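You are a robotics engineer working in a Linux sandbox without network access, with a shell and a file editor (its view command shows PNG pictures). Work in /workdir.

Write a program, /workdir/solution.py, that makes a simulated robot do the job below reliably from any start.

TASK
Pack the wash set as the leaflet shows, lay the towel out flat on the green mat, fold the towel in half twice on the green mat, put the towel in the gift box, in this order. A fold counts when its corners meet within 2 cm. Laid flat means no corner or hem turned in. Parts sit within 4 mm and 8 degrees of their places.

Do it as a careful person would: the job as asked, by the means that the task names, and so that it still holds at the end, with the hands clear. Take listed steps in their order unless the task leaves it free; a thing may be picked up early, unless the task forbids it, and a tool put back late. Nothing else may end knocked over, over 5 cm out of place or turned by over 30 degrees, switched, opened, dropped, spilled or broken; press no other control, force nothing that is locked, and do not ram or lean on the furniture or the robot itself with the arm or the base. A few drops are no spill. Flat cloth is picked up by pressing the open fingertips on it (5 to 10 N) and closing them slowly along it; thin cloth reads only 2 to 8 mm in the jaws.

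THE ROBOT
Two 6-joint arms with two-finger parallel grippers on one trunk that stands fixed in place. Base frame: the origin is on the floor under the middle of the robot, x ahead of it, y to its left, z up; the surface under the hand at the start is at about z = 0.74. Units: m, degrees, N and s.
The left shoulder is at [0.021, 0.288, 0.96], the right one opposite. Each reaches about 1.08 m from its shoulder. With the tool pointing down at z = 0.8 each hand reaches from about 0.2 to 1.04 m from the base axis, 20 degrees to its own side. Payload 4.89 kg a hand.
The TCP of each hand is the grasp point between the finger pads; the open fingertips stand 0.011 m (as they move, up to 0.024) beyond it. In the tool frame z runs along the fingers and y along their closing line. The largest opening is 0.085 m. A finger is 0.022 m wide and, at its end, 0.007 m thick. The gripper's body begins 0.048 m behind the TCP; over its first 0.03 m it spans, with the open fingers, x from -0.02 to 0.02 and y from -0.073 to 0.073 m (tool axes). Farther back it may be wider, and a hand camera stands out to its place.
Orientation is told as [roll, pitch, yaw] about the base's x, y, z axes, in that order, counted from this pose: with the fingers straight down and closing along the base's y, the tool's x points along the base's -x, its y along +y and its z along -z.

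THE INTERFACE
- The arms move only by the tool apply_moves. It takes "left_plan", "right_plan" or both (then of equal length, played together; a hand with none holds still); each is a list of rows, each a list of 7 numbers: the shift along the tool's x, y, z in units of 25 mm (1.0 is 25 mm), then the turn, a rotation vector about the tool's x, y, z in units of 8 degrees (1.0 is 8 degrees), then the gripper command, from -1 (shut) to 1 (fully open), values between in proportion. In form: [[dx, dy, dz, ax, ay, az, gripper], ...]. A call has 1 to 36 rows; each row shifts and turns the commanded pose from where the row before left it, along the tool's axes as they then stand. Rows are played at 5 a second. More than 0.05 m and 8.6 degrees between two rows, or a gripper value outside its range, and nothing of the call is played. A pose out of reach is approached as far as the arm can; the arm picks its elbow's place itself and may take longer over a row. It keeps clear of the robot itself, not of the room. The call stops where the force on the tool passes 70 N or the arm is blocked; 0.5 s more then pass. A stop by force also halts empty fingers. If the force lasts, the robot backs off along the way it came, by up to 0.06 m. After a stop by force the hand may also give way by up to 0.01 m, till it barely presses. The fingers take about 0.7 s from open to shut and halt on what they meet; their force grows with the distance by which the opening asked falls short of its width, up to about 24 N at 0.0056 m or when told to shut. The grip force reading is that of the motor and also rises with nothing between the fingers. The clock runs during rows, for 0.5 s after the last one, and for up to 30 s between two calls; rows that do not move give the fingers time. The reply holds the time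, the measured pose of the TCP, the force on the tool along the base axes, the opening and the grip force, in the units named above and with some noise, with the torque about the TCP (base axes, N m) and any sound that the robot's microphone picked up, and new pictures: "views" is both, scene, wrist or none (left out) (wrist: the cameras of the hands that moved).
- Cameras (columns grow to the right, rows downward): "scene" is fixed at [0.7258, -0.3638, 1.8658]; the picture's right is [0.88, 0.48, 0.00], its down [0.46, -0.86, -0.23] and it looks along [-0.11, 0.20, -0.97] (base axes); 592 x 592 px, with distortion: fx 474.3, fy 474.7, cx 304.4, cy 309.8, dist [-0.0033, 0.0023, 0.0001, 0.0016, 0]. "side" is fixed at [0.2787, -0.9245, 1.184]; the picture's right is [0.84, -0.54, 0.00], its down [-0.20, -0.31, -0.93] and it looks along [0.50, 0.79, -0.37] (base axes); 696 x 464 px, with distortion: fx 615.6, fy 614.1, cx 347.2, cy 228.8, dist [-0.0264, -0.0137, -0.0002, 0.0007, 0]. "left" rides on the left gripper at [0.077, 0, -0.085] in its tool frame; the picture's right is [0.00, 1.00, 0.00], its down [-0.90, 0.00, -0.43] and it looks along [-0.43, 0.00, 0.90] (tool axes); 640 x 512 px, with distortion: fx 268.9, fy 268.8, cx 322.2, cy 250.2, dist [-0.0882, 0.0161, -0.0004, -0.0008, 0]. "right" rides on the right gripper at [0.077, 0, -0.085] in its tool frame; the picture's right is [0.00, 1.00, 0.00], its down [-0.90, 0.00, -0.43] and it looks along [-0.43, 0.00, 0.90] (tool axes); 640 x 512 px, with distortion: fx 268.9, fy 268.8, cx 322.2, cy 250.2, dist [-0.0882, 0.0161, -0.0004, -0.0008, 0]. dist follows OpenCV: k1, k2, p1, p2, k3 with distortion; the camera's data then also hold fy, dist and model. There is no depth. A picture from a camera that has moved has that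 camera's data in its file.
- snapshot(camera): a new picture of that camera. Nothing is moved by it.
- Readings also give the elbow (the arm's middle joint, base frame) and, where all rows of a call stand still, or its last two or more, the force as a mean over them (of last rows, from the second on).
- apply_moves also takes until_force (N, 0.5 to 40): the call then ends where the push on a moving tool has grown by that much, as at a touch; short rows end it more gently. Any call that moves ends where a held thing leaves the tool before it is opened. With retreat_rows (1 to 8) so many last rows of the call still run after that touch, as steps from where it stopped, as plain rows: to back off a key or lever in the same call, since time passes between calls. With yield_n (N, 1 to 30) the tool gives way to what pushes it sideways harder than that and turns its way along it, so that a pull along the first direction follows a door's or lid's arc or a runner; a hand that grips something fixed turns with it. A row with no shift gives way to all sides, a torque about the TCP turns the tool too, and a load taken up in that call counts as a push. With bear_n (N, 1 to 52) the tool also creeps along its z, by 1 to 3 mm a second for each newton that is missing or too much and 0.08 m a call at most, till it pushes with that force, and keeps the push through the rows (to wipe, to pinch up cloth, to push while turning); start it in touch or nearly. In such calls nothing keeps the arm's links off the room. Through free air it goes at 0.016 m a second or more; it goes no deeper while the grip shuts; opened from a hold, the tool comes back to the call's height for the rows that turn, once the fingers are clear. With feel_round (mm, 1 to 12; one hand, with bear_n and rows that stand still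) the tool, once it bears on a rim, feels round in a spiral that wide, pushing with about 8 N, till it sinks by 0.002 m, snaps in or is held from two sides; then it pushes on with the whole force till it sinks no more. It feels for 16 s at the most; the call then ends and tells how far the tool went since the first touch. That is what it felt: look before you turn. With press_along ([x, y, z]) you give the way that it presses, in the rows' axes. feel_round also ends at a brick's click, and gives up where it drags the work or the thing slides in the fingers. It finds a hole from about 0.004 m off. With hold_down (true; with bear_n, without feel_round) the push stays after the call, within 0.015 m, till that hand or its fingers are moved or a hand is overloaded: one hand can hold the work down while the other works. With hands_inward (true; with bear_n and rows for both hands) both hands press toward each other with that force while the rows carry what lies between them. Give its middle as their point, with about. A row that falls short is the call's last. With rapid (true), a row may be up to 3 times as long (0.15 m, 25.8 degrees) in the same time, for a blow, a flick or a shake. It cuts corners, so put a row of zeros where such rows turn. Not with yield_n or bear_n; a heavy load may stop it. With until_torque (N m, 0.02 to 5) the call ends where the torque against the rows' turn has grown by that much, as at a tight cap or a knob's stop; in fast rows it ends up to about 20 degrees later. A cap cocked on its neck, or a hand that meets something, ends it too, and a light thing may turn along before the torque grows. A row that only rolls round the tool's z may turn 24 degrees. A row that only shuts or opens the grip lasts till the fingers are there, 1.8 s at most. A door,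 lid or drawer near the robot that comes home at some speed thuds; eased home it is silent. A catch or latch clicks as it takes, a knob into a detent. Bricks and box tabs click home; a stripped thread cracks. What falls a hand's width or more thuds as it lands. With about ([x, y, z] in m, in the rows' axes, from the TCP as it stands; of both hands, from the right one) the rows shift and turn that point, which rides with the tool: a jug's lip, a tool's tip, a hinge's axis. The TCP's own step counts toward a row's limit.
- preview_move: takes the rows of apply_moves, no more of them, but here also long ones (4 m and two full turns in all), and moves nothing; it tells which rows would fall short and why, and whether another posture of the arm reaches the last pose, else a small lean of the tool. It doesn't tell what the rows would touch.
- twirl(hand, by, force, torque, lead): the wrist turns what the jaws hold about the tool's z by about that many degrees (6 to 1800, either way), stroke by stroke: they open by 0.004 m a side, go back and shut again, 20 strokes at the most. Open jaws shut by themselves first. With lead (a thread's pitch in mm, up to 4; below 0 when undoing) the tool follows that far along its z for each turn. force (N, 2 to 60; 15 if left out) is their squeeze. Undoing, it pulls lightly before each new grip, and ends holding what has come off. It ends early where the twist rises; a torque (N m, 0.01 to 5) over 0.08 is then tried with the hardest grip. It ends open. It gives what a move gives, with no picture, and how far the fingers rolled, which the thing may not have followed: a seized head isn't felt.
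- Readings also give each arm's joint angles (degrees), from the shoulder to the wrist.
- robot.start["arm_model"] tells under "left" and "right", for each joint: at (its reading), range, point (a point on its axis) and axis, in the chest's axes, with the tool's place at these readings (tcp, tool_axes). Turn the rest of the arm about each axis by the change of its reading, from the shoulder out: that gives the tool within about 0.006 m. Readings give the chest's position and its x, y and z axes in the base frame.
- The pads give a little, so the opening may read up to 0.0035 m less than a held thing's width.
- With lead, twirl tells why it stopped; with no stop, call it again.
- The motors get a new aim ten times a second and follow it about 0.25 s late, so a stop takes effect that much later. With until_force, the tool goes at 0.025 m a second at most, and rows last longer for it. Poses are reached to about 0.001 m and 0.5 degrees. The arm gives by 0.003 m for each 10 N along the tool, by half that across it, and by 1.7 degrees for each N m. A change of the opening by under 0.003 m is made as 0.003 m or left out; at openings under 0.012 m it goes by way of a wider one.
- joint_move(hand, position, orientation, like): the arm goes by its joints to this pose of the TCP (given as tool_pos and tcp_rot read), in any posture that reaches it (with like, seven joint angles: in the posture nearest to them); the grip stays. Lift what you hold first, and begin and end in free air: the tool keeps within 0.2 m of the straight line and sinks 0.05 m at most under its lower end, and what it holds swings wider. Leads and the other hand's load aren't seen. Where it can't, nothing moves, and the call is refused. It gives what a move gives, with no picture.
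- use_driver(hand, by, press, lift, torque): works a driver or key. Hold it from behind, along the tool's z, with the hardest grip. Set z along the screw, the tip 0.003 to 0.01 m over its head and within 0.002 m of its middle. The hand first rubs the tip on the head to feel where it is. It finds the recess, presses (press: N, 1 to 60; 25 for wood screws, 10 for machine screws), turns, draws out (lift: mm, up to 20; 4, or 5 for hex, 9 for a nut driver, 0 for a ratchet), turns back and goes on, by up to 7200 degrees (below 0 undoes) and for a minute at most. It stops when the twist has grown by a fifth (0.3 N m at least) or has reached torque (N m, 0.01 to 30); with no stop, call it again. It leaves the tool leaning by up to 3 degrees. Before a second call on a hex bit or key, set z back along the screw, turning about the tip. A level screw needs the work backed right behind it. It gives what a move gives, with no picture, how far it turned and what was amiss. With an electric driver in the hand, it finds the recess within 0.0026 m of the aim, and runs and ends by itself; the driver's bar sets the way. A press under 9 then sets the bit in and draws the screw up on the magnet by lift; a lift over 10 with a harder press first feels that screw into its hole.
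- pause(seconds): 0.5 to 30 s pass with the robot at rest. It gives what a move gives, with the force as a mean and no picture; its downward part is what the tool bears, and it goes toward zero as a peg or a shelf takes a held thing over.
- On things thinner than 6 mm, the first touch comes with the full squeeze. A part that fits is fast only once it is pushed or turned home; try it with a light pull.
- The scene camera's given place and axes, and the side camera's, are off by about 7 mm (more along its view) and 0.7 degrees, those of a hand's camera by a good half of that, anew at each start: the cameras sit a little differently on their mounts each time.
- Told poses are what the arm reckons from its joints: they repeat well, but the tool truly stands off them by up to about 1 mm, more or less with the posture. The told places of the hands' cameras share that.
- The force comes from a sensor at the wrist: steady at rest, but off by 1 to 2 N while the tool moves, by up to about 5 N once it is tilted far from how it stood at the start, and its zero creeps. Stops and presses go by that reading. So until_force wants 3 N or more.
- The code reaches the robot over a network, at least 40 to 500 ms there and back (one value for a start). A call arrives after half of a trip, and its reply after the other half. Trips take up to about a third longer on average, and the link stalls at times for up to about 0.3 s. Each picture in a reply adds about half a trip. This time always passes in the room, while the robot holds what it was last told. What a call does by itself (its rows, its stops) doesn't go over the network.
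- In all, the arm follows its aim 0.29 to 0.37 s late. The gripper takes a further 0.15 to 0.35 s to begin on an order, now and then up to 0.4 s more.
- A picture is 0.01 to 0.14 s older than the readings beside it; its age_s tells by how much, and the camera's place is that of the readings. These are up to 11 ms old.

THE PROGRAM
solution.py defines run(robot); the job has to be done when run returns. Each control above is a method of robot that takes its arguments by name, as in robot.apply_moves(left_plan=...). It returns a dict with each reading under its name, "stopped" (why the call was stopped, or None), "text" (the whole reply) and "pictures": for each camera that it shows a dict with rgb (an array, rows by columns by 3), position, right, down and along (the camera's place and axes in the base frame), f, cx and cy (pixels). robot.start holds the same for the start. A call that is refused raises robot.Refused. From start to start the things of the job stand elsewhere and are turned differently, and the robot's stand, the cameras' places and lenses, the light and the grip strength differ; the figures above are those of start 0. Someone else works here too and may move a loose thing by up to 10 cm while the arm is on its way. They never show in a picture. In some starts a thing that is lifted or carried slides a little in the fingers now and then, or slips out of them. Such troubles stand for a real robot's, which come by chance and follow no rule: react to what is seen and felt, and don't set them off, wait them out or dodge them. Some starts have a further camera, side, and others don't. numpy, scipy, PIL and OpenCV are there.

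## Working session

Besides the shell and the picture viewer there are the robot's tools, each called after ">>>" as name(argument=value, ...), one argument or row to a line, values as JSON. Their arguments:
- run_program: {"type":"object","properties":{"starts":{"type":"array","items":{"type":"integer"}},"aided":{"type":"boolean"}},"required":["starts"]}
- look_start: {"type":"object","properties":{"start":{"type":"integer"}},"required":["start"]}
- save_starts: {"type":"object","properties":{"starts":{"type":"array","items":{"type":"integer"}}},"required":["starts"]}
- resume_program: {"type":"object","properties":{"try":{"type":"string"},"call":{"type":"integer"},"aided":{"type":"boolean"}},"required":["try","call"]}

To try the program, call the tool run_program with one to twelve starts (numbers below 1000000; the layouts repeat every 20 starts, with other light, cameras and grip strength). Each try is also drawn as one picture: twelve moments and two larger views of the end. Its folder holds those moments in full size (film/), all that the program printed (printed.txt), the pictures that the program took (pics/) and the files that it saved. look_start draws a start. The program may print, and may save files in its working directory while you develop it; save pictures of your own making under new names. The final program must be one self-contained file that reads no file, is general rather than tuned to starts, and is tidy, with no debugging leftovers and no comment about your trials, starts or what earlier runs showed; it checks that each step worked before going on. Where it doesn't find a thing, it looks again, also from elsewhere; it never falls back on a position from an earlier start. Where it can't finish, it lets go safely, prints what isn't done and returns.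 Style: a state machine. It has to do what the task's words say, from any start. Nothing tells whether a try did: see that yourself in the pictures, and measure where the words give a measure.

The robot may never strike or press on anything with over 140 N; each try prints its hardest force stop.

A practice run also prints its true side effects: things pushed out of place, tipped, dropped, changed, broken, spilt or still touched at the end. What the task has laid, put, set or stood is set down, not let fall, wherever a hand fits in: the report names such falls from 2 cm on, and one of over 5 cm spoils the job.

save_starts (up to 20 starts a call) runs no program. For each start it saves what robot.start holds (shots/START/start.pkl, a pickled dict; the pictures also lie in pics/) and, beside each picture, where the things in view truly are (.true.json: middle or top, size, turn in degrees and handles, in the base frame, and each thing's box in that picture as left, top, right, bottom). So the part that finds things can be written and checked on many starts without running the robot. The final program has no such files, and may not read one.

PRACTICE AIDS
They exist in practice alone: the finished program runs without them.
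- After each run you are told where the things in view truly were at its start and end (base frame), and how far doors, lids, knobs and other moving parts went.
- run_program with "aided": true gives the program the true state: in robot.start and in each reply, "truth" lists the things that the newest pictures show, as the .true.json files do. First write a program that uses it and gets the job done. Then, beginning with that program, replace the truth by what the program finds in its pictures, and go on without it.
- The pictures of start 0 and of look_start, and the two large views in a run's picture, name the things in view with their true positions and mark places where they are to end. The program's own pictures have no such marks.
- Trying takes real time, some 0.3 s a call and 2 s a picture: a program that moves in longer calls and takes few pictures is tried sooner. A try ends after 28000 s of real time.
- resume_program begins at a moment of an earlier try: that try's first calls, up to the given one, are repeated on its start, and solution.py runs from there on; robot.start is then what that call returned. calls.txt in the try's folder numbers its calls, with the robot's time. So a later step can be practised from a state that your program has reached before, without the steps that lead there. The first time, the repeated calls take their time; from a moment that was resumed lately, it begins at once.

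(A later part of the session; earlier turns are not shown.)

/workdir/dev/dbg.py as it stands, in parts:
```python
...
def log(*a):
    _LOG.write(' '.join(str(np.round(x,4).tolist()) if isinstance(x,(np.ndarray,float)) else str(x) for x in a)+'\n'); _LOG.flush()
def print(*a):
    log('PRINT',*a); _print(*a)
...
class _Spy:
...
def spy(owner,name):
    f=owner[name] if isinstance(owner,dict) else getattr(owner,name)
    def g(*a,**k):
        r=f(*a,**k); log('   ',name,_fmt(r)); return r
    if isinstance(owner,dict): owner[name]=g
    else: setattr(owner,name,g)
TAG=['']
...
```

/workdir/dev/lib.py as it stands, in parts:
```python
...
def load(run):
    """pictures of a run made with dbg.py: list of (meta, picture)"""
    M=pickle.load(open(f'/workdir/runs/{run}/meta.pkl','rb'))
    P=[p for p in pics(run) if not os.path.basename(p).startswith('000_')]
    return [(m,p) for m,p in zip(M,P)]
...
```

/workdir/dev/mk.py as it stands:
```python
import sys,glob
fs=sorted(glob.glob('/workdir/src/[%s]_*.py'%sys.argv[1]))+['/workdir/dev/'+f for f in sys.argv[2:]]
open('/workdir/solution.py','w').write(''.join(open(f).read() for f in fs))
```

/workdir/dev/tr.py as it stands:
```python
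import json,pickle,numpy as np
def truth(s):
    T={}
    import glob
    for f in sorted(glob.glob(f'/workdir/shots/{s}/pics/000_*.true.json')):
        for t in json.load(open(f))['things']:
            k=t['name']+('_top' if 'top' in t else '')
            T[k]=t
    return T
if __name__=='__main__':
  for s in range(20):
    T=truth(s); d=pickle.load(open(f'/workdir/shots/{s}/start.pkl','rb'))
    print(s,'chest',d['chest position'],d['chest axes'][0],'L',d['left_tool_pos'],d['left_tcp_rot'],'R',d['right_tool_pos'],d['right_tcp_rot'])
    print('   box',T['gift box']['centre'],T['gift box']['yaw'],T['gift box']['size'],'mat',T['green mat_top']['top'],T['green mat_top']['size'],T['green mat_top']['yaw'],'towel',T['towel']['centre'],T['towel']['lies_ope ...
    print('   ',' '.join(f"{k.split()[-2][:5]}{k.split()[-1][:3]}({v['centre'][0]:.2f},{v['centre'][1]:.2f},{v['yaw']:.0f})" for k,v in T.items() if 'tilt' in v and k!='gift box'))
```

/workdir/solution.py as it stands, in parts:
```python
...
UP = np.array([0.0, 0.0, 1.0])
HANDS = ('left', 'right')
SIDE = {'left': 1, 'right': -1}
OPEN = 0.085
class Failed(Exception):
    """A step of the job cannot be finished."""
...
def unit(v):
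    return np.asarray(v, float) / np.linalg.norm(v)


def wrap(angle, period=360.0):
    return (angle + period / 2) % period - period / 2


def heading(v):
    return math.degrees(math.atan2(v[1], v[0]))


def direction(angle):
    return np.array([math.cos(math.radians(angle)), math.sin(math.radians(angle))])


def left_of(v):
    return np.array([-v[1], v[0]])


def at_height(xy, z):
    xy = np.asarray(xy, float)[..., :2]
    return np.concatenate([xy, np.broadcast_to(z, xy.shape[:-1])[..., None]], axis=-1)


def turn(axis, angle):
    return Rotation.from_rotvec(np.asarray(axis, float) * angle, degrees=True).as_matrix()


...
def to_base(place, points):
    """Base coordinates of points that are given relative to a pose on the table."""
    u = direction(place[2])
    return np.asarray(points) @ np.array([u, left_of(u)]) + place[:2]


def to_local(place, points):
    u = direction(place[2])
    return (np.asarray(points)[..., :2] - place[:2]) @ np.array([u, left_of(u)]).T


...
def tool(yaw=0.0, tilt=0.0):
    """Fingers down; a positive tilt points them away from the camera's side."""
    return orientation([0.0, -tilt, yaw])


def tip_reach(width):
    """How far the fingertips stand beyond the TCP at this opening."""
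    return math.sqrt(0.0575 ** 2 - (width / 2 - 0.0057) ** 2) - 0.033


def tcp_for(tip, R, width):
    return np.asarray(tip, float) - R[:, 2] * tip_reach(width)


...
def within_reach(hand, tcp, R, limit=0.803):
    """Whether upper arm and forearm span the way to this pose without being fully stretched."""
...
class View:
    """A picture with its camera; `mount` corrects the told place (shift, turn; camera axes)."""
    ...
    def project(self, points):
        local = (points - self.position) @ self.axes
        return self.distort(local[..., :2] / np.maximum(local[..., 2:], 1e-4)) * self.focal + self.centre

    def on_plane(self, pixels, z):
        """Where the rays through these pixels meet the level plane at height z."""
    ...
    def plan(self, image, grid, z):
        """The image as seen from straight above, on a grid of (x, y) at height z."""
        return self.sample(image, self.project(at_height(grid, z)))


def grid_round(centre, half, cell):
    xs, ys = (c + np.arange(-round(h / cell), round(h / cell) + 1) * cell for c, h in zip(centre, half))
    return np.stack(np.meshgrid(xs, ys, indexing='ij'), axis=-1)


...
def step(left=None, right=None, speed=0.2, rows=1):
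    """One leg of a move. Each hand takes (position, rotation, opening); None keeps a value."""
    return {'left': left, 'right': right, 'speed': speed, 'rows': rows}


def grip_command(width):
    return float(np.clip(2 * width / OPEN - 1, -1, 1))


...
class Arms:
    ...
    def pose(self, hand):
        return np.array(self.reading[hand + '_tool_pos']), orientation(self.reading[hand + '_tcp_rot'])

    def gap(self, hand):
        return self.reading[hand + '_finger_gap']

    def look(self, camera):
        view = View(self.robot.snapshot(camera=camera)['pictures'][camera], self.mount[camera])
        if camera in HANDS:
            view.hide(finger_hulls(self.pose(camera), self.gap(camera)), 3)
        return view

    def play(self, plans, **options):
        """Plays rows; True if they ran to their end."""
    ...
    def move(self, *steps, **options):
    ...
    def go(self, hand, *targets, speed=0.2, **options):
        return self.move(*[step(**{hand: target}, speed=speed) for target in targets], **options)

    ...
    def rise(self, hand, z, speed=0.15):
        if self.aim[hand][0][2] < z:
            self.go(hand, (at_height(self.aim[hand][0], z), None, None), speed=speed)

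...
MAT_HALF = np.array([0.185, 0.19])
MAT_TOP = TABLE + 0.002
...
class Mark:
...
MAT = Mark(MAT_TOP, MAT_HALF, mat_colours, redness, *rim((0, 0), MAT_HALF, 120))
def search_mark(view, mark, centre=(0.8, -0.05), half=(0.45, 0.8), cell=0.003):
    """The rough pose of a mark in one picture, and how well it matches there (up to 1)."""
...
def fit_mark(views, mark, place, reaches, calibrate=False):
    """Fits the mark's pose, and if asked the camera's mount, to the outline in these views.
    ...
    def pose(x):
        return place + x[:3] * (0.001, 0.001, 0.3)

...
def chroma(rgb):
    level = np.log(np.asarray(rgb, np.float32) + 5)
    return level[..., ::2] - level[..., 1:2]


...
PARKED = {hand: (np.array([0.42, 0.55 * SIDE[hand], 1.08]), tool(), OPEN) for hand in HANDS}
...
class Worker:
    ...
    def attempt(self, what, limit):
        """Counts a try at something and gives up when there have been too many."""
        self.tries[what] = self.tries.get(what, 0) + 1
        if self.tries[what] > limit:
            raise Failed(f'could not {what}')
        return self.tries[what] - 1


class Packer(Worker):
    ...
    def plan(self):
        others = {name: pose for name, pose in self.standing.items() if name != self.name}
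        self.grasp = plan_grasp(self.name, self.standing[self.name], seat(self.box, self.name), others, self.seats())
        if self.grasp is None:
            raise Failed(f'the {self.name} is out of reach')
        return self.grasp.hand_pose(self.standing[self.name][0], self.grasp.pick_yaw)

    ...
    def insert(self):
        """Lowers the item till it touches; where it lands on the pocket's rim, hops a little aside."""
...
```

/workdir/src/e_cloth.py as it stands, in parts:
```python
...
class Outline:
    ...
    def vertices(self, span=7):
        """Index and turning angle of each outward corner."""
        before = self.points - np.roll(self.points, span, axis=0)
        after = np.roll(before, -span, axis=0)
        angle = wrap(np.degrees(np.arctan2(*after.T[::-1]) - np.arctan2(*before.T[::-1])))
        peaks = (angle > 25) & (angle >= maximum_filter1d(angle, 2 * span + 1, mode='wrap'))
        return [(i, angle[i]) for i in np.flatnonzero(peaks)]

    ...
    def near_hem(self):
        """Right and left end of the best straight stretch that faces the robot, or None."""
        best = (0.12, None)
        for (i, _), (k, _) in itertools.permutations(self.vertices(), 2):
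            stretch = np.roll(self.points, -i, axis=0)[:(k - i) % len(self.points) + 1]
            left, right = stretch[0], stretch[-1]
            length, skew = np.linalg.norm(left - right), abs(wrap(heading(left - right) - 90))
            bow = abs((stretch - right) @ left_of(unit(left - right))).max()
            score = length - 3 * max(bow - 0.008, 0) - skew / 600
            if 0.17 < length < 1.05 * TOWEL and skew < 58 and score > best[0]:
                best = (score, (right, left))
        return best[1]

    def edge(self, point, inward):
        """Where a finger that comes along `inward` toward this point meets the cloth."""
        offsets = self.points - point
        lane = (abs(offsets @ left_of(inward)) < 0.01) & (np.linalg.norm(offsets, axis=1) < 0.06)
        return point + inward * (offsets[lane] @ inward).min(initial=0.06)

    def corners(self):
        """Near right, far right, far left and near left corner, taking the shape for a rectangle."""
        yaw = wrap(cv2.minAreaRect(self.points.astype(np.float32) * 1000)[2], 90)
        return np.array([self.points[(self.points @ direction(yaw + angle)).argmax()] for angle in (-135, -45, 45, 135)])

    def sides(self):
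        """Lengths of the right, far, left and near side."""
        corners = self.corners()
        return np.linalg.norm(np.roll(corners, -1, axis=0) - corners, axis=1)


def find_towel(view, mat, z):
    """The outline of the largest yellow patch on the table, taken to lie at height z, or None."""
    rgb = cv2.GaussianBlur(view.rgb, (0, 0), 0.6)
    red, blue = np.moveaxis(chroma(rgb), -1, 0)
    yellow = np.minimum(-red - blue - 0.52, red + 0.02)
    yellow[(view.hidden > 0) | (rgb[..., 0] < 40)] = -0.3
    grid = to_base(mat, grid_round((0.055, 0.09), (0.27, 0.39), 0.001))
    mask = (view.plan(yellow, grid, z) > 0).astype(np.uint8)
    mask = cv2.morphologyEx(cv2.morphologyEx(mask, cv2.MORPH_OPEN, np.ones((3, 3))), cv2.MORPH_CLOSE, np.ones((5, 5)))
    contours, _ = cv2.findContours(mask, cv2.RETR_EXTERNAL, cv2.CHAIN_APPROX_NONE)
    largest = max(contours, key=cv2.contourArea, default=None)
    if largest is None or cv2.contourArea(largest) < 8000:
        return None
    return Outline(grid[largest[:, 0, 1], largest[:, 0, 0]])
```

View /workdir/v/a.png

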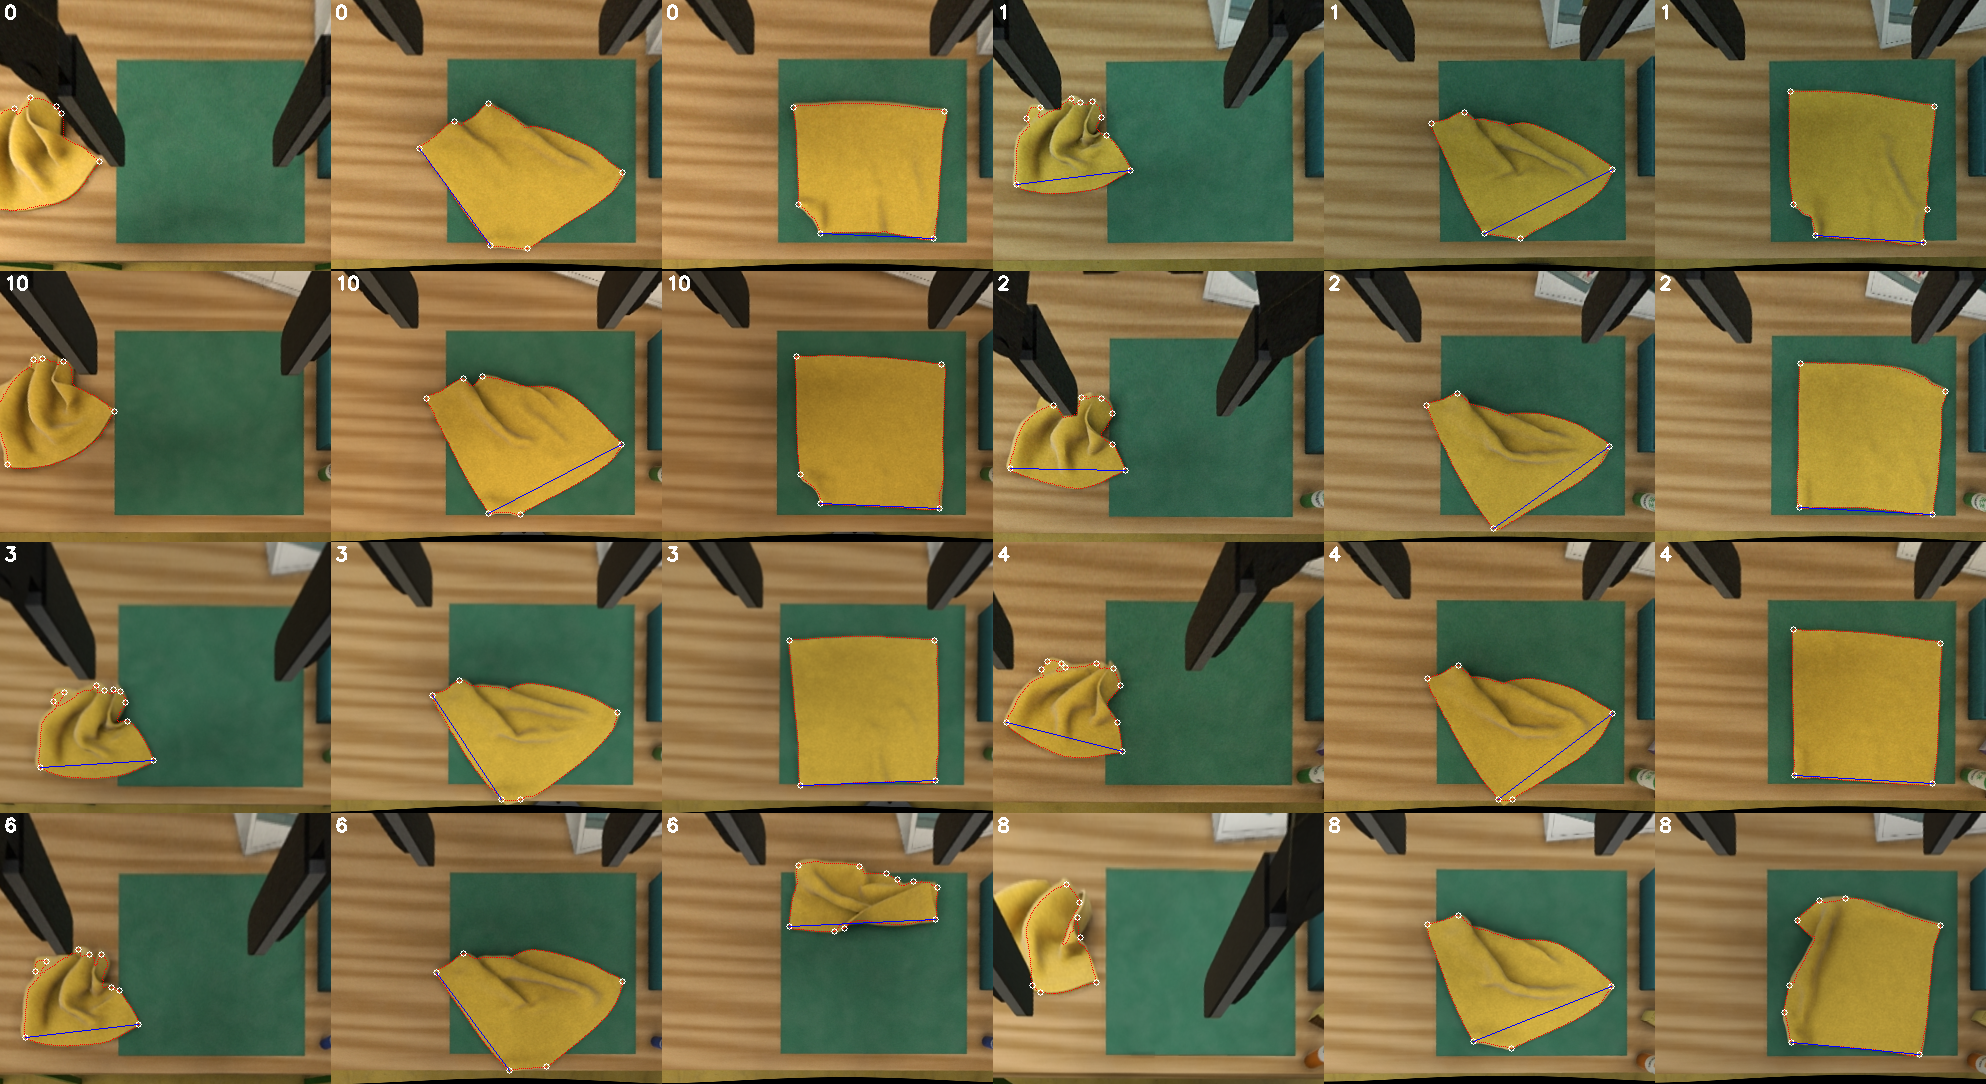

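```bash
cd /workdir; python3 - <<'E'
import sys; sys.path.insert(0,'/workdir/dev')
from lib import *
for s in range(20):
    v=View(start(s)['pictures']['left']); c=np.array(truth(s)['towel']['centre']); m=truth(s)['green mat_top']['top']
    g=grid_round(c[:2],(0.06,0.06),0.004); t=v.plan(v.rgb,g,0.76).reshape(-1,3); t=t[t[:,0]>=np.percentile(t[:,0],90)]; t=t[t[:,1].argsort()[-20:]]
    w=v.plan(v.rgb,grid_round((m[0]-0.13,m[1]+0.45),(0.06,0.1),0.004),0.74).reshape(-1,3); w=w[w[:,2].argsort()[-30:]]
    print(s,np.median(t,0).astype(int),np.median(w,0).astype(int),end='; ')
E
cat > src/g_towel.py <<'E'
# ---------------------------------------------------------------- the job: the towel

PINCH = 0.045             # opening at which a hem is pinched, and so the length that it rolls up
CLEAR = 0.002             # room between the fingertips and cloth that they pass over
P = dict(anchor=1.0, sweep_w=0.024, sweep_z=0.002, sweep=0.06, lead=0.043, lead2=0.05, arc=0.08, w2=0.055, w4=0.07, grip2=0.065)


def poised(hand, xy, z, R, width=0.0, axis=None):
    """A target with the fingertips over xy, their lowest corner at height z.

    The hand leans away from the shoulder, if need be about a given axis, as far as its reach demands.
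    """
    across = at_height(-left_of(unit(np.asarray(xy) - (0.06, 0.42 * SIDE[hand]))), 0.0)
    axis = across if axis is None else axis * np.sign(axis @ across)
    for lean in range(0, 51, 2):
        Q = turn(axis, lean) @ R
        drop = 0.011 * abs(Q[2, 0]) + (width / 2 + 0.007) * abs(Q[2, 1])
        p = tcp_for(at_height(xy, z + drop), Q, width)
        if within_reach(hand, p, Q, 0.797):
            break
    return p, Q, width


def jaws_along(inward, yaw):
    """The yaw, near the given one, at which the jaws close along this direction."""
    return yaw + wrap(heading(inward) - 90 - yaw, 180)


@dataclass
class Hold:
    """A place on the cloth's edge and the way in which a hand takes it."""
    point: np.ndarray
    inward: np.ndarray
    yaw: float


class Job(Packer):
    """Spreads, folds and packs the towel once the wash set is in the box."""

    def __init__(self, robot):
        super().__init__(robot)
        self.mat = self.towel = None

    def after_packing(self):
        self.arms.rise('right', 0.95)
        return self.find_mat

    def waiting(self):
        return at_height(to_base(self.mat, (-0.24, -0.36)), 1.0), tool(45), OPEN

    def find_mat(self):
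        """Looks at the mat from several sides, to learn both its place and the left camera's."""
        arms = self.arms
        count = self.attempt('find the mat', 4)
        spot = to_base(self.box, (-0.1 - 0.05 * (count % 2), 0.4 + 0.06 * count))
        arms.move(step(left=poised('left', spot, 1.04, tool(), OPEN), right=PARKED['right']))
        views = [arms.look('left')]
        rough, score = search_mark(views[0], MAT, spot + (0.05, 0), (0.36, 0.4))
        if score < 0.4:
            return self.find_mat
        for yaw in (-75, 75):
            arms.go('left', poised('left', to_base(rough, (-0.05, 0.02)), 0.98, tool(yaw), OPEN))
            views.append(arms.look('left'))
        self.mat, mount, share = fit_mark(views, MAT, rough, (0.014, 0.008, 0.005, 0.003), calibrate=True)
        if share < 0.5:
            return self.find_mat
        arms.mount['left'] = mount
        self.look_at_towel(aside=0.26)
        return self.judge_spread

    def look_at_towel(self, layers=1, aside=0.05):
        """Takes the towel's outline from above; looks from elsewhere if it isn't in the picture's middle."""
        arms = self.arms
        for other in (0.25, 0.0, 0.4, -0.12, None):
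            lookout = poised('left', to_base(self.mat, (-0.01, aside)), 1.04, tool(), OPEN)
            arms.move(step(left=lookout, right=self.waiting(), speed=0.24))
            self.towel = find_towel(arms.look('left'), self.mat, MAT_TOP + LAYER * (layers - 0.5))
            if self.towel:
                other = to_local(self.mat, self.towel.middle)[1]
                if abs(other - aside) < 0.16:
                    return
            aside = other
            if aside is None:
                break
        raise Failed('could not find the towel')

    def pinch(self, holds, width=PINCH, layers=1):
        """Presses one finger on the cloth and lets the other sweep its edge up against it."""
        arms = self.arms
        pressed = 0.0025 * layers
        above, near = {}, {}
        for hand, hold in holds.items():
            R = turn(at_height(-left_of(hold.inward), 0.0), math.degrees(pressed / width)) @ tool(hold.yaw)
            middle = hold.point + hold.inward * (width / 2 - 0.002)
            near[hand] = poised(hand, middle, MAT_TOP + 0.002 + 0.0035 * layers, R, width, at_height(hold.inward, 0.0))
            above[hand] = poised(hand, middle, MAT_TOP + 0.07, R, width, at_height(hold.inward, 0.0))
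        arms.move(step(**above, speed=0.24), step(**above), step(**near, speed=0.1))
        widths = np.concatenate([[width] * 5, np.linspace(width, 0.013 * layers ** 0.5, round(width / 0.005))[1:]])
        plans = {}
        for hand, hold in holds.items():
            inward = near[hand][1].T @ at_height(hold.inward, 0.0) * (1, 1, 0)
            plans[hand] = [[*(P['anchor'] * inward * (wider - w) / 2 / 0.025 + ((0.004 * (-1) ** i, 0, 0) if wider > w else 0)), 0, 0, 0, grip_command(w)]
                           for i, (wider, w) in enumerate(zip(widths, widths[1:]))] + [[0, 0, 0, 0, 0, 0, -1]] * 3
            arms.opening[hand] = 0.0
        arms.play(plans, bear_n=7)
        if all(self.has_cloth(hand) for hand in holds):
            return True
        self.let_go(holds, width)
        return False

    def has_cloth(self, hand):
        return self.arms.gap(hand) > 0.002

    def tips(self, hand):
        p, R = self.arms.pose(hand)
        return (p + R[:, 2] * tip_reach(self.arms.gap(hand)))[:2]

    def let_go(self, hands, width=PINCH):
        arms = self.arms
        opened = {hand: (arms.aim[hand][0] + 0.001 * UP, None, width) for hand in hands}
        arms.move(step(**opened), step(**opened, rows=3),
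                  step(**{hand: (arms.aim[hand][0] + 0.07 * UP, None, None) for hand in hands}, speed=0.1))

    def stroke_out(self, ends, outward, layers):
        """Opens the jaws on a hem that is rolled back over the cloth, and strokes it out flat."""
        z, width = MAT_TOP + layers * LAYER + P['sweep_z'], P['sweep_w'] * layers ** 0.3

        def leg(way, lift, **pace):
            return step(**{hand: poised(hand, xy + way * outward, z + lift, tool(yaw), width)
                           for hand, (xy, yaw) in ends.items()}, **pace)
        way = P['sweep'] + width / 2 - 0.012
        self.arms.move(leg(0, 0), leg(0, 0, rows=3), leg(way / 2, 0, speed=0.05), leg(way, 0, speed=0.05), leg(way - 0.01, 0.06, speed=0.12))

    def judge_spread(self):
        towel = self.towel
        local = to_local(self.mat, towel.points)
        on_mat = (abs(local) < MAT_HALF).all()
        if towel.sides().min() > 0.283 and towel.area > 0.94 * TOWEL ** 2 and on_mat:
            return self.fold_first
        hem = towel.near_hem()
        if hem is not None and to_local(self.mat, hem[0])[1] < 0.0:
            return self.spread
        return self.drag

    def drag(self):
        """Pulls the heap open over the mat by the corner that is nearest to it."""
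        self.attempt('pull the towel open', 6)
        towel = self.towel
        i, _ = max(towel.vertices(), key=lambda vertex: min(vertex[1], 90) / 900 - towel.points[vertex[0], 1])
        inward = towel.inward(i)
        hold = Hold(towel.points[i] + 0.002 * inward, inward, jaws_along(inward, 0))
        if self.pinch({'left': hold}):
            path = [(self.tips('left') - 0.02 * inward, 0.765, hold.yaw), (to_base(self.mat, (0.07, 0.0)), 0.765, 0),
                    (to_base(self.mat, (-0.035, -0.115)), 0.76, -35), (to_base(self.mat, (-0.05, -0.13)), 0.75, -35)]
            self.arms.go('left', *[poised('left', xy, z, tool(yaw)) for xy, z, yaw in path], speed=0.15)
            self.let_go(['left'])
        self.look_at_towel()
        return self.judge_spread

    def near_holds(self, right, left):
        """Holds for both hands at the ends of a hem that faces the robot."""
        along = unit(left - right)
        inward = -left_of(along)
        return {hand: Hold(self.towel.edge(end - SIDE[hand] * 0.015 * along, inward), inward,
                           jaws_along(inward, -90 * SIDE[hand])) for hand, end in (('right', right), ('left', left))}

    def spread(self):
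        """Lets the towel hang by a hem and draws it flat over the table's edge."""
        self.attempt('lay the towel flat', 7)
        holds = self.near_holds(*self.towel.near_hem())
        if self.pinch(holds):
            start = {hand: self.tips(hand) for hand in HANDS}
            span = np.linalg.norm(start['left'] - start['right'])
            right = -TOWEL / 2 + 0.025

            def ends(x):
                return {hand: (to_base(self.mat, (x, right + span * (hand == 'left'))), self.mat[2] - 90 * SIDE[hand])
                        for hand in HANDS}

            def leg(x, z, **pace):
                return step(**{hand: poised(hand, xy, z, tool(yaw)) for hand, (xy, yaw) in ends(x).items()}, **pace)
            last = TOWEL / 2 - 0.015 - P['lead']
            done = self.arms.move(step(**{hand: poised(hand, start[hand], 0.8, tool(holds[hand].yaw)) for hand in HANDS}, speed=0.12),
                                  leg(-0.16, 0.98), leg(TABLE_EDGE - 0.07, 1.0), leg(TABLE_EDGE - 0.06, 0.88, speed=0.15),
                                  leg(TABLE_EDGE + 0.02, 0.81, speed=0.15), leg(-0.05, 0.775, speed=0.15),
                                  leg(last - 0.03, 0.757, speed=0.12), leg(last, MAT_TOP + LAYER + CLEAR, speed=0.08))
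            self.stroke_out(ends(last), direction(self.mat[2]), 1)
        self.look_at_towel()
        return self.judge_spread

    def fold_over(self, holds, goals, outward, layers):
        """Carries the pinched edge in an arc to the opposite edge and strokes it out there."""
        start = {hand: self.tips(hand) for hand in holds}
        low = MAT_TOP + 2 * layers * LAYER + CLEAR
        ends = {hand: (goals[hand], jaws_along(outward, hold.yaw)) for hand, hold in holds.items()}
        legs = [step(**{hand: poised(hand, start[hand] + share * (xy - start[hand]), low + lift * P['arc'],
                                     tool(holds[hand].yaw + share * (yaw - holds[hand].yaw)))
                        for hand, (xy, yaw) in ends.items()}, speed=0.12)
                for share, lift in ((0.06, 0.3), (0.25, 0.8), (0.5, 1.0), (0.72, 0.7), (0.88, 0.25), (1.0, 0.0))]
        self.arms.move(*legs)
        self.stroke_out(ends, outward, 2 * layers)

    def fold_first(self):
        self.attempt('fold the towel', 5)
        near_right, far_right, far_left, near_left = self.towel.corners()
        holds = self.near_holds(near_right, near_left)
        if not self.pinch(holds):
            self.look_at_towel()
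            return self.judge_spread
        along = unit(far_left - far_right)
        outward = -left_of(along)
        half = np.linalg.norm(self.tips('left') - self.tips('right')) / 2
        goals = {hand: (far_left + far_right) / 2 + SIDE[hand] * half * along - P['lead'] * outward for hand in HANDS}
        self.fold_over(holds, goals, outward, 1)
        self.look_at_towel(2)
        return self.fold_second

    def fold_second(self):
        self.attempt('fold the towel again', 4)
        near_right, far_right, far_left, near_left = self.towel.corners()
        outward = unit(far_right + near_right - far_left - near_left)
        point = self.towel.edge(far_left + P['grip2'] * unit(near_left - far_left), outward)
        holds = {'left': Hold(point, outward, jaws_along(outward, 0))}
        if self.pinch(holds, P['w2'], 2):
            goal = self.towel.edge(far_right + P['grip2'] * unit(near_right - far_right), -outward) - P['lead2'] * outward
            self.fold_over(holds, {'left': goal}, outward, 2)
            self.look_at_towel(4)
            return self.pack_towel
        self.look_at_towel(2)
        return self.fold_second

    def pack_towel(self):
        self.attempt('take the folded towel', 3)
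        arms = self.arms
        near_right, far_right, far_left, near_left = self.towel.corners()
        inward = unit(far_left + near_left - far_right - near_right)
        hold = Hold(self.towel.edge((near_right + far_right) / 2 + 0.008 * unit(far_right - near_right), inward), inward, jaws_along(inward, 0))
        arms.move(step(left=PARKED['left']))
        if not self.pinch({'right': hold}, P['w4'], 4):
            self.look_at_towel(4)
            return self.pack_towel
        start = self.tips('right')
        R = tool(self.box[2])
        path = [(start + 0.01 * inward, 0.8, tool(hold.yaw)), (start + 0.03 * inward, 0.92, tool(hold.yaw))]
        path += [(to_base(self.box, (0.008, y)), z, R) for y, z in ((0.14, 0.92), (0.135, 0.875), (0.1, 0.83), (0.07, 0.79), (0.045, 0.76))]
        arms.go('right', *[poised('right', *point) for point in path[:3]], speed=0.12)
        arms.look('scene')
        arms.go('right', *[poised('right', *point) for point in path[3:]], speed=0.08)
        self.let_go(['right'], 0.06)
        arms.go('right', poised('right', to_base(self.box, (-0.02, 0.06)), 0.95, tool(), OPEN))
        arms.look('right')
        return None


E
cat > dev/w1.py <<'E'
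for _n in ('fit_mark','search_mark'): spy(globals(),_n)
_ft=find_towel
def find_towel(*a):
    o=_ft(*a)
    if o: log('    outline',round(o.area/0.09,3),o.sides(),o.corners(),'hem',o.near_hem() and np.array(o.near_hem()))
    return o
_pn=Job.pinch
def _pn2(s,holds,*a):
    r=_pn(s,holds,*a); log('    PINCH',r,[s.arms.gap(h) for h in holds]); return r
Job.pinch=_pn2
def run(robot):
    j=Job(_Spy(robot)); T=robot.start['truth']; T=T['things'] if isinstance(T,dict) else T
    m=[t for t in T if t['name']=='green mat'][0]['top']; j.box=np.array([m[0]+.055,m[1]-.385,0.])
    P.update(variant(m)); log('PARAM',P)
    state=j.after_packing; seq=[]
    try:
        while state:
            TAG[0]='T'+state.__name__; log('STATE',TAG[0]); seq.append(state.__name__); state=state()
    except Failed as e: print('failed',e)
    print(' '.join(x for x in seq[2:] if 'judge' not in x))
E
cat > dev/v1.py <<'E'
def variant(m):
    return {(0.77,0.105):{},(0.72,0.105):dict(sweep_w=0.045),(0.82,0.155):dict(anchor=0.0),(0.87,0.205):{}}[tuple(m[:2])]
E
python3 dev/mk.py "a-g" dbg.py w1.py v1.py; python3 -c "import ast;ast.parse(open('solution.py').read())"; pip list 2>/dev/null | grep -i -E "flake|lint"
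```

```text
0 [254 217 118] [240 192 128]; 1 [198 183  95] [179 160 113]; 2 [210 185 108] [189 159 112]; 3 [196 164  74] [177 146 101]; 4 [205 168  66] [194 156 100]; 5 [228 189 110] [210 166 114]; 6 [193 159  77] [180 145  98]; 7 [210 185  93] [188 160 115]; 8 [233 201 116] [216 180 130]; 9 [162 138  68] [148 122  86]; 10 [214 173  90] [191 148  95]; 11 [188 158  65] [173 142  97]; 12 [187 154  69] [181 147 100]; 13 [206 165  80] [189 147  95]; 14 [194 180  97] [178 160 115]; 15 [200 167  79] [183 149 102]; 16 [223 193 107] [199 167 115]; 17 [192 157  55] [203 165 104]; 18 [171 146  57] [179 152 104]; 19 [196 159  82] [184 145 100]; 
```

```bash
cd /workdir; python3 - <<'E'
s=open('src/e_cloth.py').read()
old=s[s.index("    rgb = cv2.GaussianBlur(view.rgb, (0, 0), 0.6)"):s.index("    contours, _ =")]
new='''    grid = to_base(mat, grid_round((0.055, 0.12), (0.27, 0.42), 0.001))
    rgb = view.plan(cv2.GaussianBlur(view.rgb.astype(np.float32), (0, 0), 0.6), grid, z)
    red, blue = np.moveaxis(chroma(rgb), -1, 0)
    warm = (red > -0.02) & (rgb[..., 0] > 40) & (view.plan(view.hidden, grid, z) == 0)
    yellow = -red - blue
    wood = np.percentile(yellow[warm], 20) if warm.any() else 0.0
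    mask = (warm & (yellow > min(wood + 0.25, 0.55))).astype(np.uint8)
    disc = cv2.getStructuringElement(cv2.MORPH_ELLIPSE, (5, 5))
    mask = cv2.morphologyEx(cv2.morphologyEx(mask, cv2.MORPH_OPEN, disc), cv2.MORPH_CLOSE, disc)
'''
s=s.replace(old,new)
s=s.replace("score = length - 3 * max(bow - 0.008, 0) - skew / 600","score = length - 4 * max(bow - 0.007, 0) - skew / 400").replace("best = (0.12, None)","best = (0.06, None)").replace("skew < 58","skew < 55")
open('src/e_cloth.py','w').write(s)
E
cat > dev/mock.py <<'E'
"""kinematic stand-in for smoke tests of the towel states"""
import sys,os,runpy,numpy as np,cv2,pickle,random
sys.path.insert(0,'/workdir/dev')
os.makedirs('/tmp/mock',exist_ok=True); os.chdir('/tmp/mock')
S=runpy.run_path('/workdir/solution.py'); G=S['run'].__globals__
from scipy.spatial.transform import Rotation
from tr import truth
s=int(sys.argv[1]); FAIL=float(sys.argv[2]) if len(sys.argv)>2 else 0; random.seed(int(sys.argv[3]) if len(sys.argv)>3 else 0)
m=np.array(truth(s)['green mat_top']['top'][:2])
SH=dict(heap=[(-.05,.16),(0.0,.22),(.07,.24),(.08,.33),(-.04,.39),(-.08,.38)],kite=[(-.04,-.16),(.04,-.05),(.07,.2),(.04,.25),(-.17,.1)],
 flat=[(-.16,-.15),(.14,-.15),(.14,.15),(-.16,.15)],half=[(-.015,-.15),(.14,-.15),(.14,.15),(-.015,.15)],quarter=[(-.015,-.15),(.14,-.15),(.14,.01),(-.015,.01)],box=[(-.02,-.39),(.135,-.39),(.135,-.235),(-.02,-.235)])
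class Robot:
    Refused=Exception
    def __init__(r):
        r.start=pickle.load(open(f'/workdir/shots/{s}/start.pkl','rb')); r.start['truth']=[dict(name='green mat',top=[*m,.742])]
        r.P={h:(np.array(r.start[h+'_tool_pos']),G['orientation'](r.start[h+'_tcp_rot'])) for h in G['HANDS']}; r.gap=dict(left=.085,right=.085); r.k=0; r.t=0
    def read(r,stopped=None):
        d=dict(t=r.t,stopped=stopped,text='')
        for h,(p,R) in r.P.items():
            d.update({h+'_tool_pos':np.round(p,4).tolist(),h+'_tcp_rot':np.round(Rotation.from_matrix(R@np.diag([-1,1,-1])).as_euler('xyz',degrees=True),2).tolist(),h+'_force':[0,0,0],h+'_finger_gap':r.gap[h],h+'_grip_force':0})
        return d
    def apply_moves(r,**k):
        stop=None
        for h in r.P:
            plan=k.get(h+'_plan')
            if plan is None: continue
            assert 1<=len(plan)<=36
            p,R=r.P[h]
            for row in np.array(plan):
                assert np.linalg.norm(row[:3])<=2 and np.linalg.norm(row[3:6])*8<=8.6 and abs(row[6])<=1,row
                p=p+R@row[:3]*.025; R=R@Rotation.from_rotvec(row[3:6]*8,degrees=True).as_matrix(); r.gap[h]=max((row[6]+1)*.0425,.005)
                if not G['within_reach'](h,p,R,.81): print('REACH',h,np.round(p,3))
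            r.P[h]=(p,R)
            if random.random()<FAIL and r.gap[h]<.006: r.gap[h]=0.0; stop=None if 'bear_n' in k else 'the held thing left the tool'
        if 'bear_n' in k and r.gap[h]>0: r.k=min(r.k+1,5)
        r.t+=len(plan if plan else k['left_plan'])/5+.5
        return r.read(stop)
    def pause(r,seconds): return r.read()
    def snapshot(r,camera):
        c=dict(r.start['pictures'][camera])
        if camera in r.P:
            p,R=r.P[camera]; c.update(position=p+R@[.077,0,-.085],right=R@[0,1,0],down=R@[-.9028,0,-.43],along=R@[-.43,0,.9028])
            v=G['View'](c); px=np.stack(np.meshgrid(np.arange(640),np.arange(512)),-1); xy=v.on_plane(px,.743)-m
            im=G['mat_colours'](xy).astype(np.uint8); poly=np.array(list(SH.values())[r.k]); poly=np.vstack([np.linspace(a,b,20) for a,b in zip(poly,np.roll(poly,-1,0))])
            cv2.fillPoly(im,[np.round(v.project(G['at_height'](poly+m,.745))).astype(np.int32)],(190,150,50)); c['rgb']=im
        return dict(r.read(),pictures={camera:c})
r=Robot(); S['run'](r); print('t',r.t)
E
python3 dev/mk.py "a-g" dbg.py w1.py v1.py; python3 dev/mock.py 6; python3 dev/mock.py 0;  grep -E "outline|fit_mark" /tmp/mock/log.txt | cut -c1-200
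```

```text
REACH right [0.854 0.073 0.773]
REACH right [0.856 0.074 0.773]
REACH right [0.856 0.074 0.773]
REACH right [0.856 0.074 0.773]
REACH right [0.856 0.074 0.773]
REACH right [1.006 0.072 0.782]
REACH right [1.012 0.063 0.79 ]
drag spread fold_first fold_second pack_towel
t 99.30000000000001
drag spread fold_first fold_second pack_towel
t 98.7
    fit_mark ([0.77, 0.105, 0.0705],[-0.0002, -0.0004, 0.001, 0.0001, 0.0005, -0.0007],0.959)
    outline 0.246 [0.1412, 0.0918, 0.1614, 0.2172] [[0.7205, 0.2695], [0.8394, 0.3455], [0.8465, 0.437], [0.6923, 0.4849]] hem [[0.722, 0.2684], [0.6911, 0.4833]]
    outline 0.594 [0.1343, 0.2983, 0.2571, 0.2866] [[0.7301, -0.0522], [0.8093, 0.0562], [0.8099, 0.3546], [0.6016, 0.204]] hem [[0.7319, -0.0523], [0.6016, 0.204]]
    outline 0.996 [0.2963, 0.2987, 0.2971, 0.2976] [[0.6118, -0.0437], [0.9081, -0.0439], [0.908, 0.2548], [0.611, 0.2539]] hem [[0.6106, -0.0421], [0.611, 0.2539]]
    outline 0.5 [0.1509, 0.2934, 0.1501, 0.2925] [[0.755, -0.0408], [0.9059, -0.0401], [0.9047, 0.2533], [0.7546, 0.2517]] hem [[0.755, -0.0408], [0.7546, 0.2517]]
    outline 0.25 [0.1464, 0.1494, 0.144, 0.1492] [[0.753, -0.0338], [0.8994, -0.0335], [0.8974, 0.1159], [0.7534, 0.1154]] hem None
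```

>>> run_program(
  starts=[0,1,2,6],
  aided=true,
)

```text
start 0: the program ran to its end; ended at 145 s after 47 calls; force stops 0; side effects: none; picture: runs/011_start0/film.png
truly, at the start (base frame, m): tooth mug middle [0.62, -0.503, 0.785], turned -72.0 degrees; shampoo bottle middle [0.649, -0.417, 0.786], turned 130.0 degrees; shower gel bottle middle [0.771, -0.551, 0.786], turned -139.0 degrees; toothpaste tube middle [0.59, -0.313, 0.793], turned 129.0 degrees; travel toothbrush middle [0.639, -0.353, 0.797], turned -66.0 degrees; guest soap middle [0.636, -0.257, 0.773], turned 0.0 degrees; floss pack middle [0.585, -0.167, 0.769], turned 69.0 degrees; towel middle [0.763, 0.457, 0.759], its own corners [[0.733, 0.541, 0.745], [0.813, 0.446, 0.742], [0.751, 0.326, 0.743], [0.667, 0.498, 0.744]], 35% lying open; green mat top [0.77, 0.105, 0.742], turned -90.0 degrees; gift box top [0.825, -0.218, 0.744], turned -90.0 degrees; gift box middle [0.825, -0.28, 0.76], turned -90.0 degrees
truly, at the end (base frame, m): tooth mug middle [0.62, -0.503, 0.785], turned -72.0 degrees; shampoo bottle middle [0.649, -0.417, 0.786], turned 130.0 degrees; shower gel bottle middle [0.771, -0.551, 0.786], turned -139.0 degrees; toothpaste tube middle [0.59, -0.313, 0.793], turned 129.0 degrees; travel toothbrush middle [0.639, -0.353, 0.797], turned -66.0 degrees; guest soap middle [0.636, -0.257, 0.773], turned 0.0 degrees; floss pack middle [0.585, -0.167, 0.769], turned 69.0 degrees; towel middle [0.825, -0.212, 0.76], its own corners [[0.9, -0.259, 0.775], [0.894, -0.292, 0.747], [0.901, -0.266, 0.752], [0.885, -0.274, 0.757]], 25% lying open; green mat top [0.77, 0.105, 0.742], turned -90.0 degrees; gift box top [0.825, -0.218, 0.744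], turned -90.0 degrees; gift box middle [0.825, -0.28, 0.76], turned -90.0 degrees; leaflet middle [1.06, -0.316, 0.873], turned -90.0 degrees
drag spread spread fold_first fold_second pack_towel

start 1: the program ran to its end; ended at 127 s after 41 calls; force stops 0; side effects: none; picture: runs/011_start1/film.png
truly, at the start (base frame, m): tooth mug middle [0.572, -0.392, 0.785], turned -103.0 degrees; shampoo bottle middle [0.54, -0.22, 0.786], turned 53.0 degrees; shower gel bottle middle [0.577, -0.323, 0.786], turned 8.0 degrees; toothpaste tube middle [0.601, -0.193, 0.793], turned -7.0 degrees; travel toothbrush middle [0.633, -0.353, 0.797], turned -88.0 degrees; guest soap middle [0.609, -0.511, 0.773], turned 16.0 degrees; floss pack middle [0.622, -0.27, 0.769], turned -4.0 degrees; towel middle [0.742, 0.375, 0.758], its own corners [[0.744, 0.464, 0.744], [0.793, 0.35, 0.742], [0.681, 0.243, 0.745], [0.665, 0.439, 0.744]], 37% lying open; green mat top [0.72, 0.105, 0.742], turned -90.0 degrees; gift box top [0.775, -0.218, 0.744], turned -90.0 degrees; gift box middle [0.775, -0.28, 0.76], turned -90.0 degrees
truly, at the end (base frame, m): tooth mug middle [0.572, -0.392, 0.785], turned -103.0 degrees; shampoo bottle middle [0.54, -0.22, 0.786], turned 53.0 degrees; shower gel bottle middle [0.577, -0.323, 0.786], turned 8.0 degrees; toothpaste tube middle [0.601, -0.193, 0.793], turned -7.0 degrees; travel toothbrush middle [0.633, -0.353, 0.797], turned -88.0 degrees; guest soap middle [0.609, -0.511, 0.773], turned 16.0 degrees; floss pack middle [0.622, -0.27, 0.769], turned -4.0 degrees; towel middle [0.782, -0.219, 0.76], its own corners [[0.854, -0.279, 0.75], [0.835, -0.292, 0.747], [0.861, -0.27, 0.747], [0.859, -0.281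, 0.756]], 25% lying open; green mat top [0.72, 0.105, 0.742], turned -90.0 degrees; gift box top [0.773, -0.257, 0.744], turned -89.0 degrees; gift box middle [0.773, -0.319, 0.76], turned -89.0 degrees; leaflet middle [1.06, -0.121, 0.873], turned -79.0 degrees
drag spread fold_first fold_second pack_towel

start 2: the program ran to its end; ended at 167 s after 49 calls; force stops 0; side effects: none; picture: runs/011_start2/film.png
truly, at the start (base frame, m): tooth mug middle [0.671, -0.368, 0.785], turned 72.0 degrees; shampoo bottle middle [0.669, -0.066, 0.786], turned -80.0 degrees; shower gel bottle middle [0.66, -0.228, 0.786], turned -23.0 degrees; toothpaste tube middle [0.719, -0.14, 0.793], turned 104.0 degrees; travel toothbrush middle [0.694, -0.276, 0.797], turned -84.0 degrees; guest soap middle [0.649, -0.148, 0.773], turned -60.0 degrees; floss pack middle [0.722, -0.214, 0.769], turned -32.0 degrees; towel middle [0.803, 0.422, 0.759], its own corners [[0.814, 0.511, 0.744], [0.844, 0.391, 0.742], [0.729, 0.309, 0.745], [0.732, 0.508, 0.743]], 37% lying open; green mat top [0.82, 0.155, 0.742], turned -90.0 degrees; gift box top [0.875, -0.168, 0.744], turned -90.0 degrees; gift box middle [0.875, -0.23, 0.76], turned -90.0 degrees
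truly, at the end (base frame, m): tooth mug middle [0.671, -0.368, 0.785], turned 72.0 degrees; shampoo bottle middle [0.669, -0.066, 0.786], turned -80.0 degrees; shower gel bottle middle [0.66, -0.228, 0.786], turned -23.0 degrees; toothpaste tube middle [0.719, -0.14, 0.793], turned 104.0 degrees; travel toothbrush middle [0.694, -0.276, 0.797], turned -84.0 degrees; guest soap middle [0.649, -0.148, 0.773], turned -60.0 degrees; floss pack middle [0.722, -0.214, 0.769], turned -32.0 degrees; towel middle [0.874, -0.171, 0.758], its own corners [[0.943, -0.243, 0.757], [0.937, -0.244, 0.752], [0.941, -0.251, 0.747], [0.945, -0.229, 0.764]], 25% lying open; green mat top [0.82, 0.155, 0.742], turned -90.0 degrees; gift box top [0.875, -0.168, 0.744], turned -90.0 degrees; gift box middle [0.875, -0.23, 0.76], turned -90.0 degrees; leaflet middle [1.137, -0.071, 0.873], turned -101.0 degrees
drag drag spread fold_first fold_second pack_towel

start 6: the program ran to its end; ended at 136 s after 41 calls; force stops 0; side effects: none; picture: runs/011_start6/film.png
truly, at the start (base frame, m): tooth mug middle [0.733, -0.352, 0.785], turned -85.0 degrees; shampoo bottle middle [0.695, -0.163, 0.786], turned 81.0 degrees; shower gel bottle middle [0.674, -0.274, 0.786], turned -60.0 degrees; toothpaste tube middle [0.71, -0.028, 0.793], turned 147.0 degrees; travel toothbrush middle [0.778, -0.254, 0.797], turned -75.0 degrees; guest soap middle [0.717, -0.218, 0.773], turned 161.0 degrees; floss pack middle [0.769, -0.111, 0.769], turned 48.0 degrees; towel middle [0.81, 0.483, 0.758], its own corners [[0.809, 0.573, 0.744], [0.863, 0.461, 0.743], [0.746, 0.35, 0.745], [0.732, 0.545, 0.744]], 37% lying open; green mat top [0.87, 0.205, 0.742], turned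 -90.0 degrees; gift box top [0.925, -0.118, 0.744], turned -90.0 degrees; gift box middle [0.925, -0.18, 0.76], turned -90.0 degrees
truly, at the end (base frame, m): tooth mug middle [0.733, -0.352, 0.785], turned -85.0 degrees; shampoo bottle middle [0.695, -0.163, 0.786], turned 81.0 degrees; shower gel bottle middle [0.674, -0.274, 0.786], turned -60.0 degrees; toothpaste tube middle [0.71, -0.028, 0.793], turned 146.0 degrees; travel toothbrush middle [0.778, -0.254, 0.797], turned -75.0 degrees; guest soap middle [0.717, -0.218, 0.773], turned 161.0 degrees; floss pack middle [0.769, -0.111, 0.769], turned 48.0 degrees; towel middle [0.917, -0.121, 0.758], its own corners [[0.995, -0.175, 0.762], [0.976, -0.182, 0.75], [0.995, -0.179, 0.747], [1.011, -0.149, 0.759]], 27% lying open; green mat top [0.87, 0.205, 0.742], turned -90.0 degrees; gift box top [0.925, -0.118, 0.744], turned -90.0 degrees; gift box middle [0.925, -0.18, 0.76], turned -90.0 degrees; leaflet middle [1.231, -0.042, 0.873], turned -77.0 degrees
drag spread fold_first fold_second pack_towel
```

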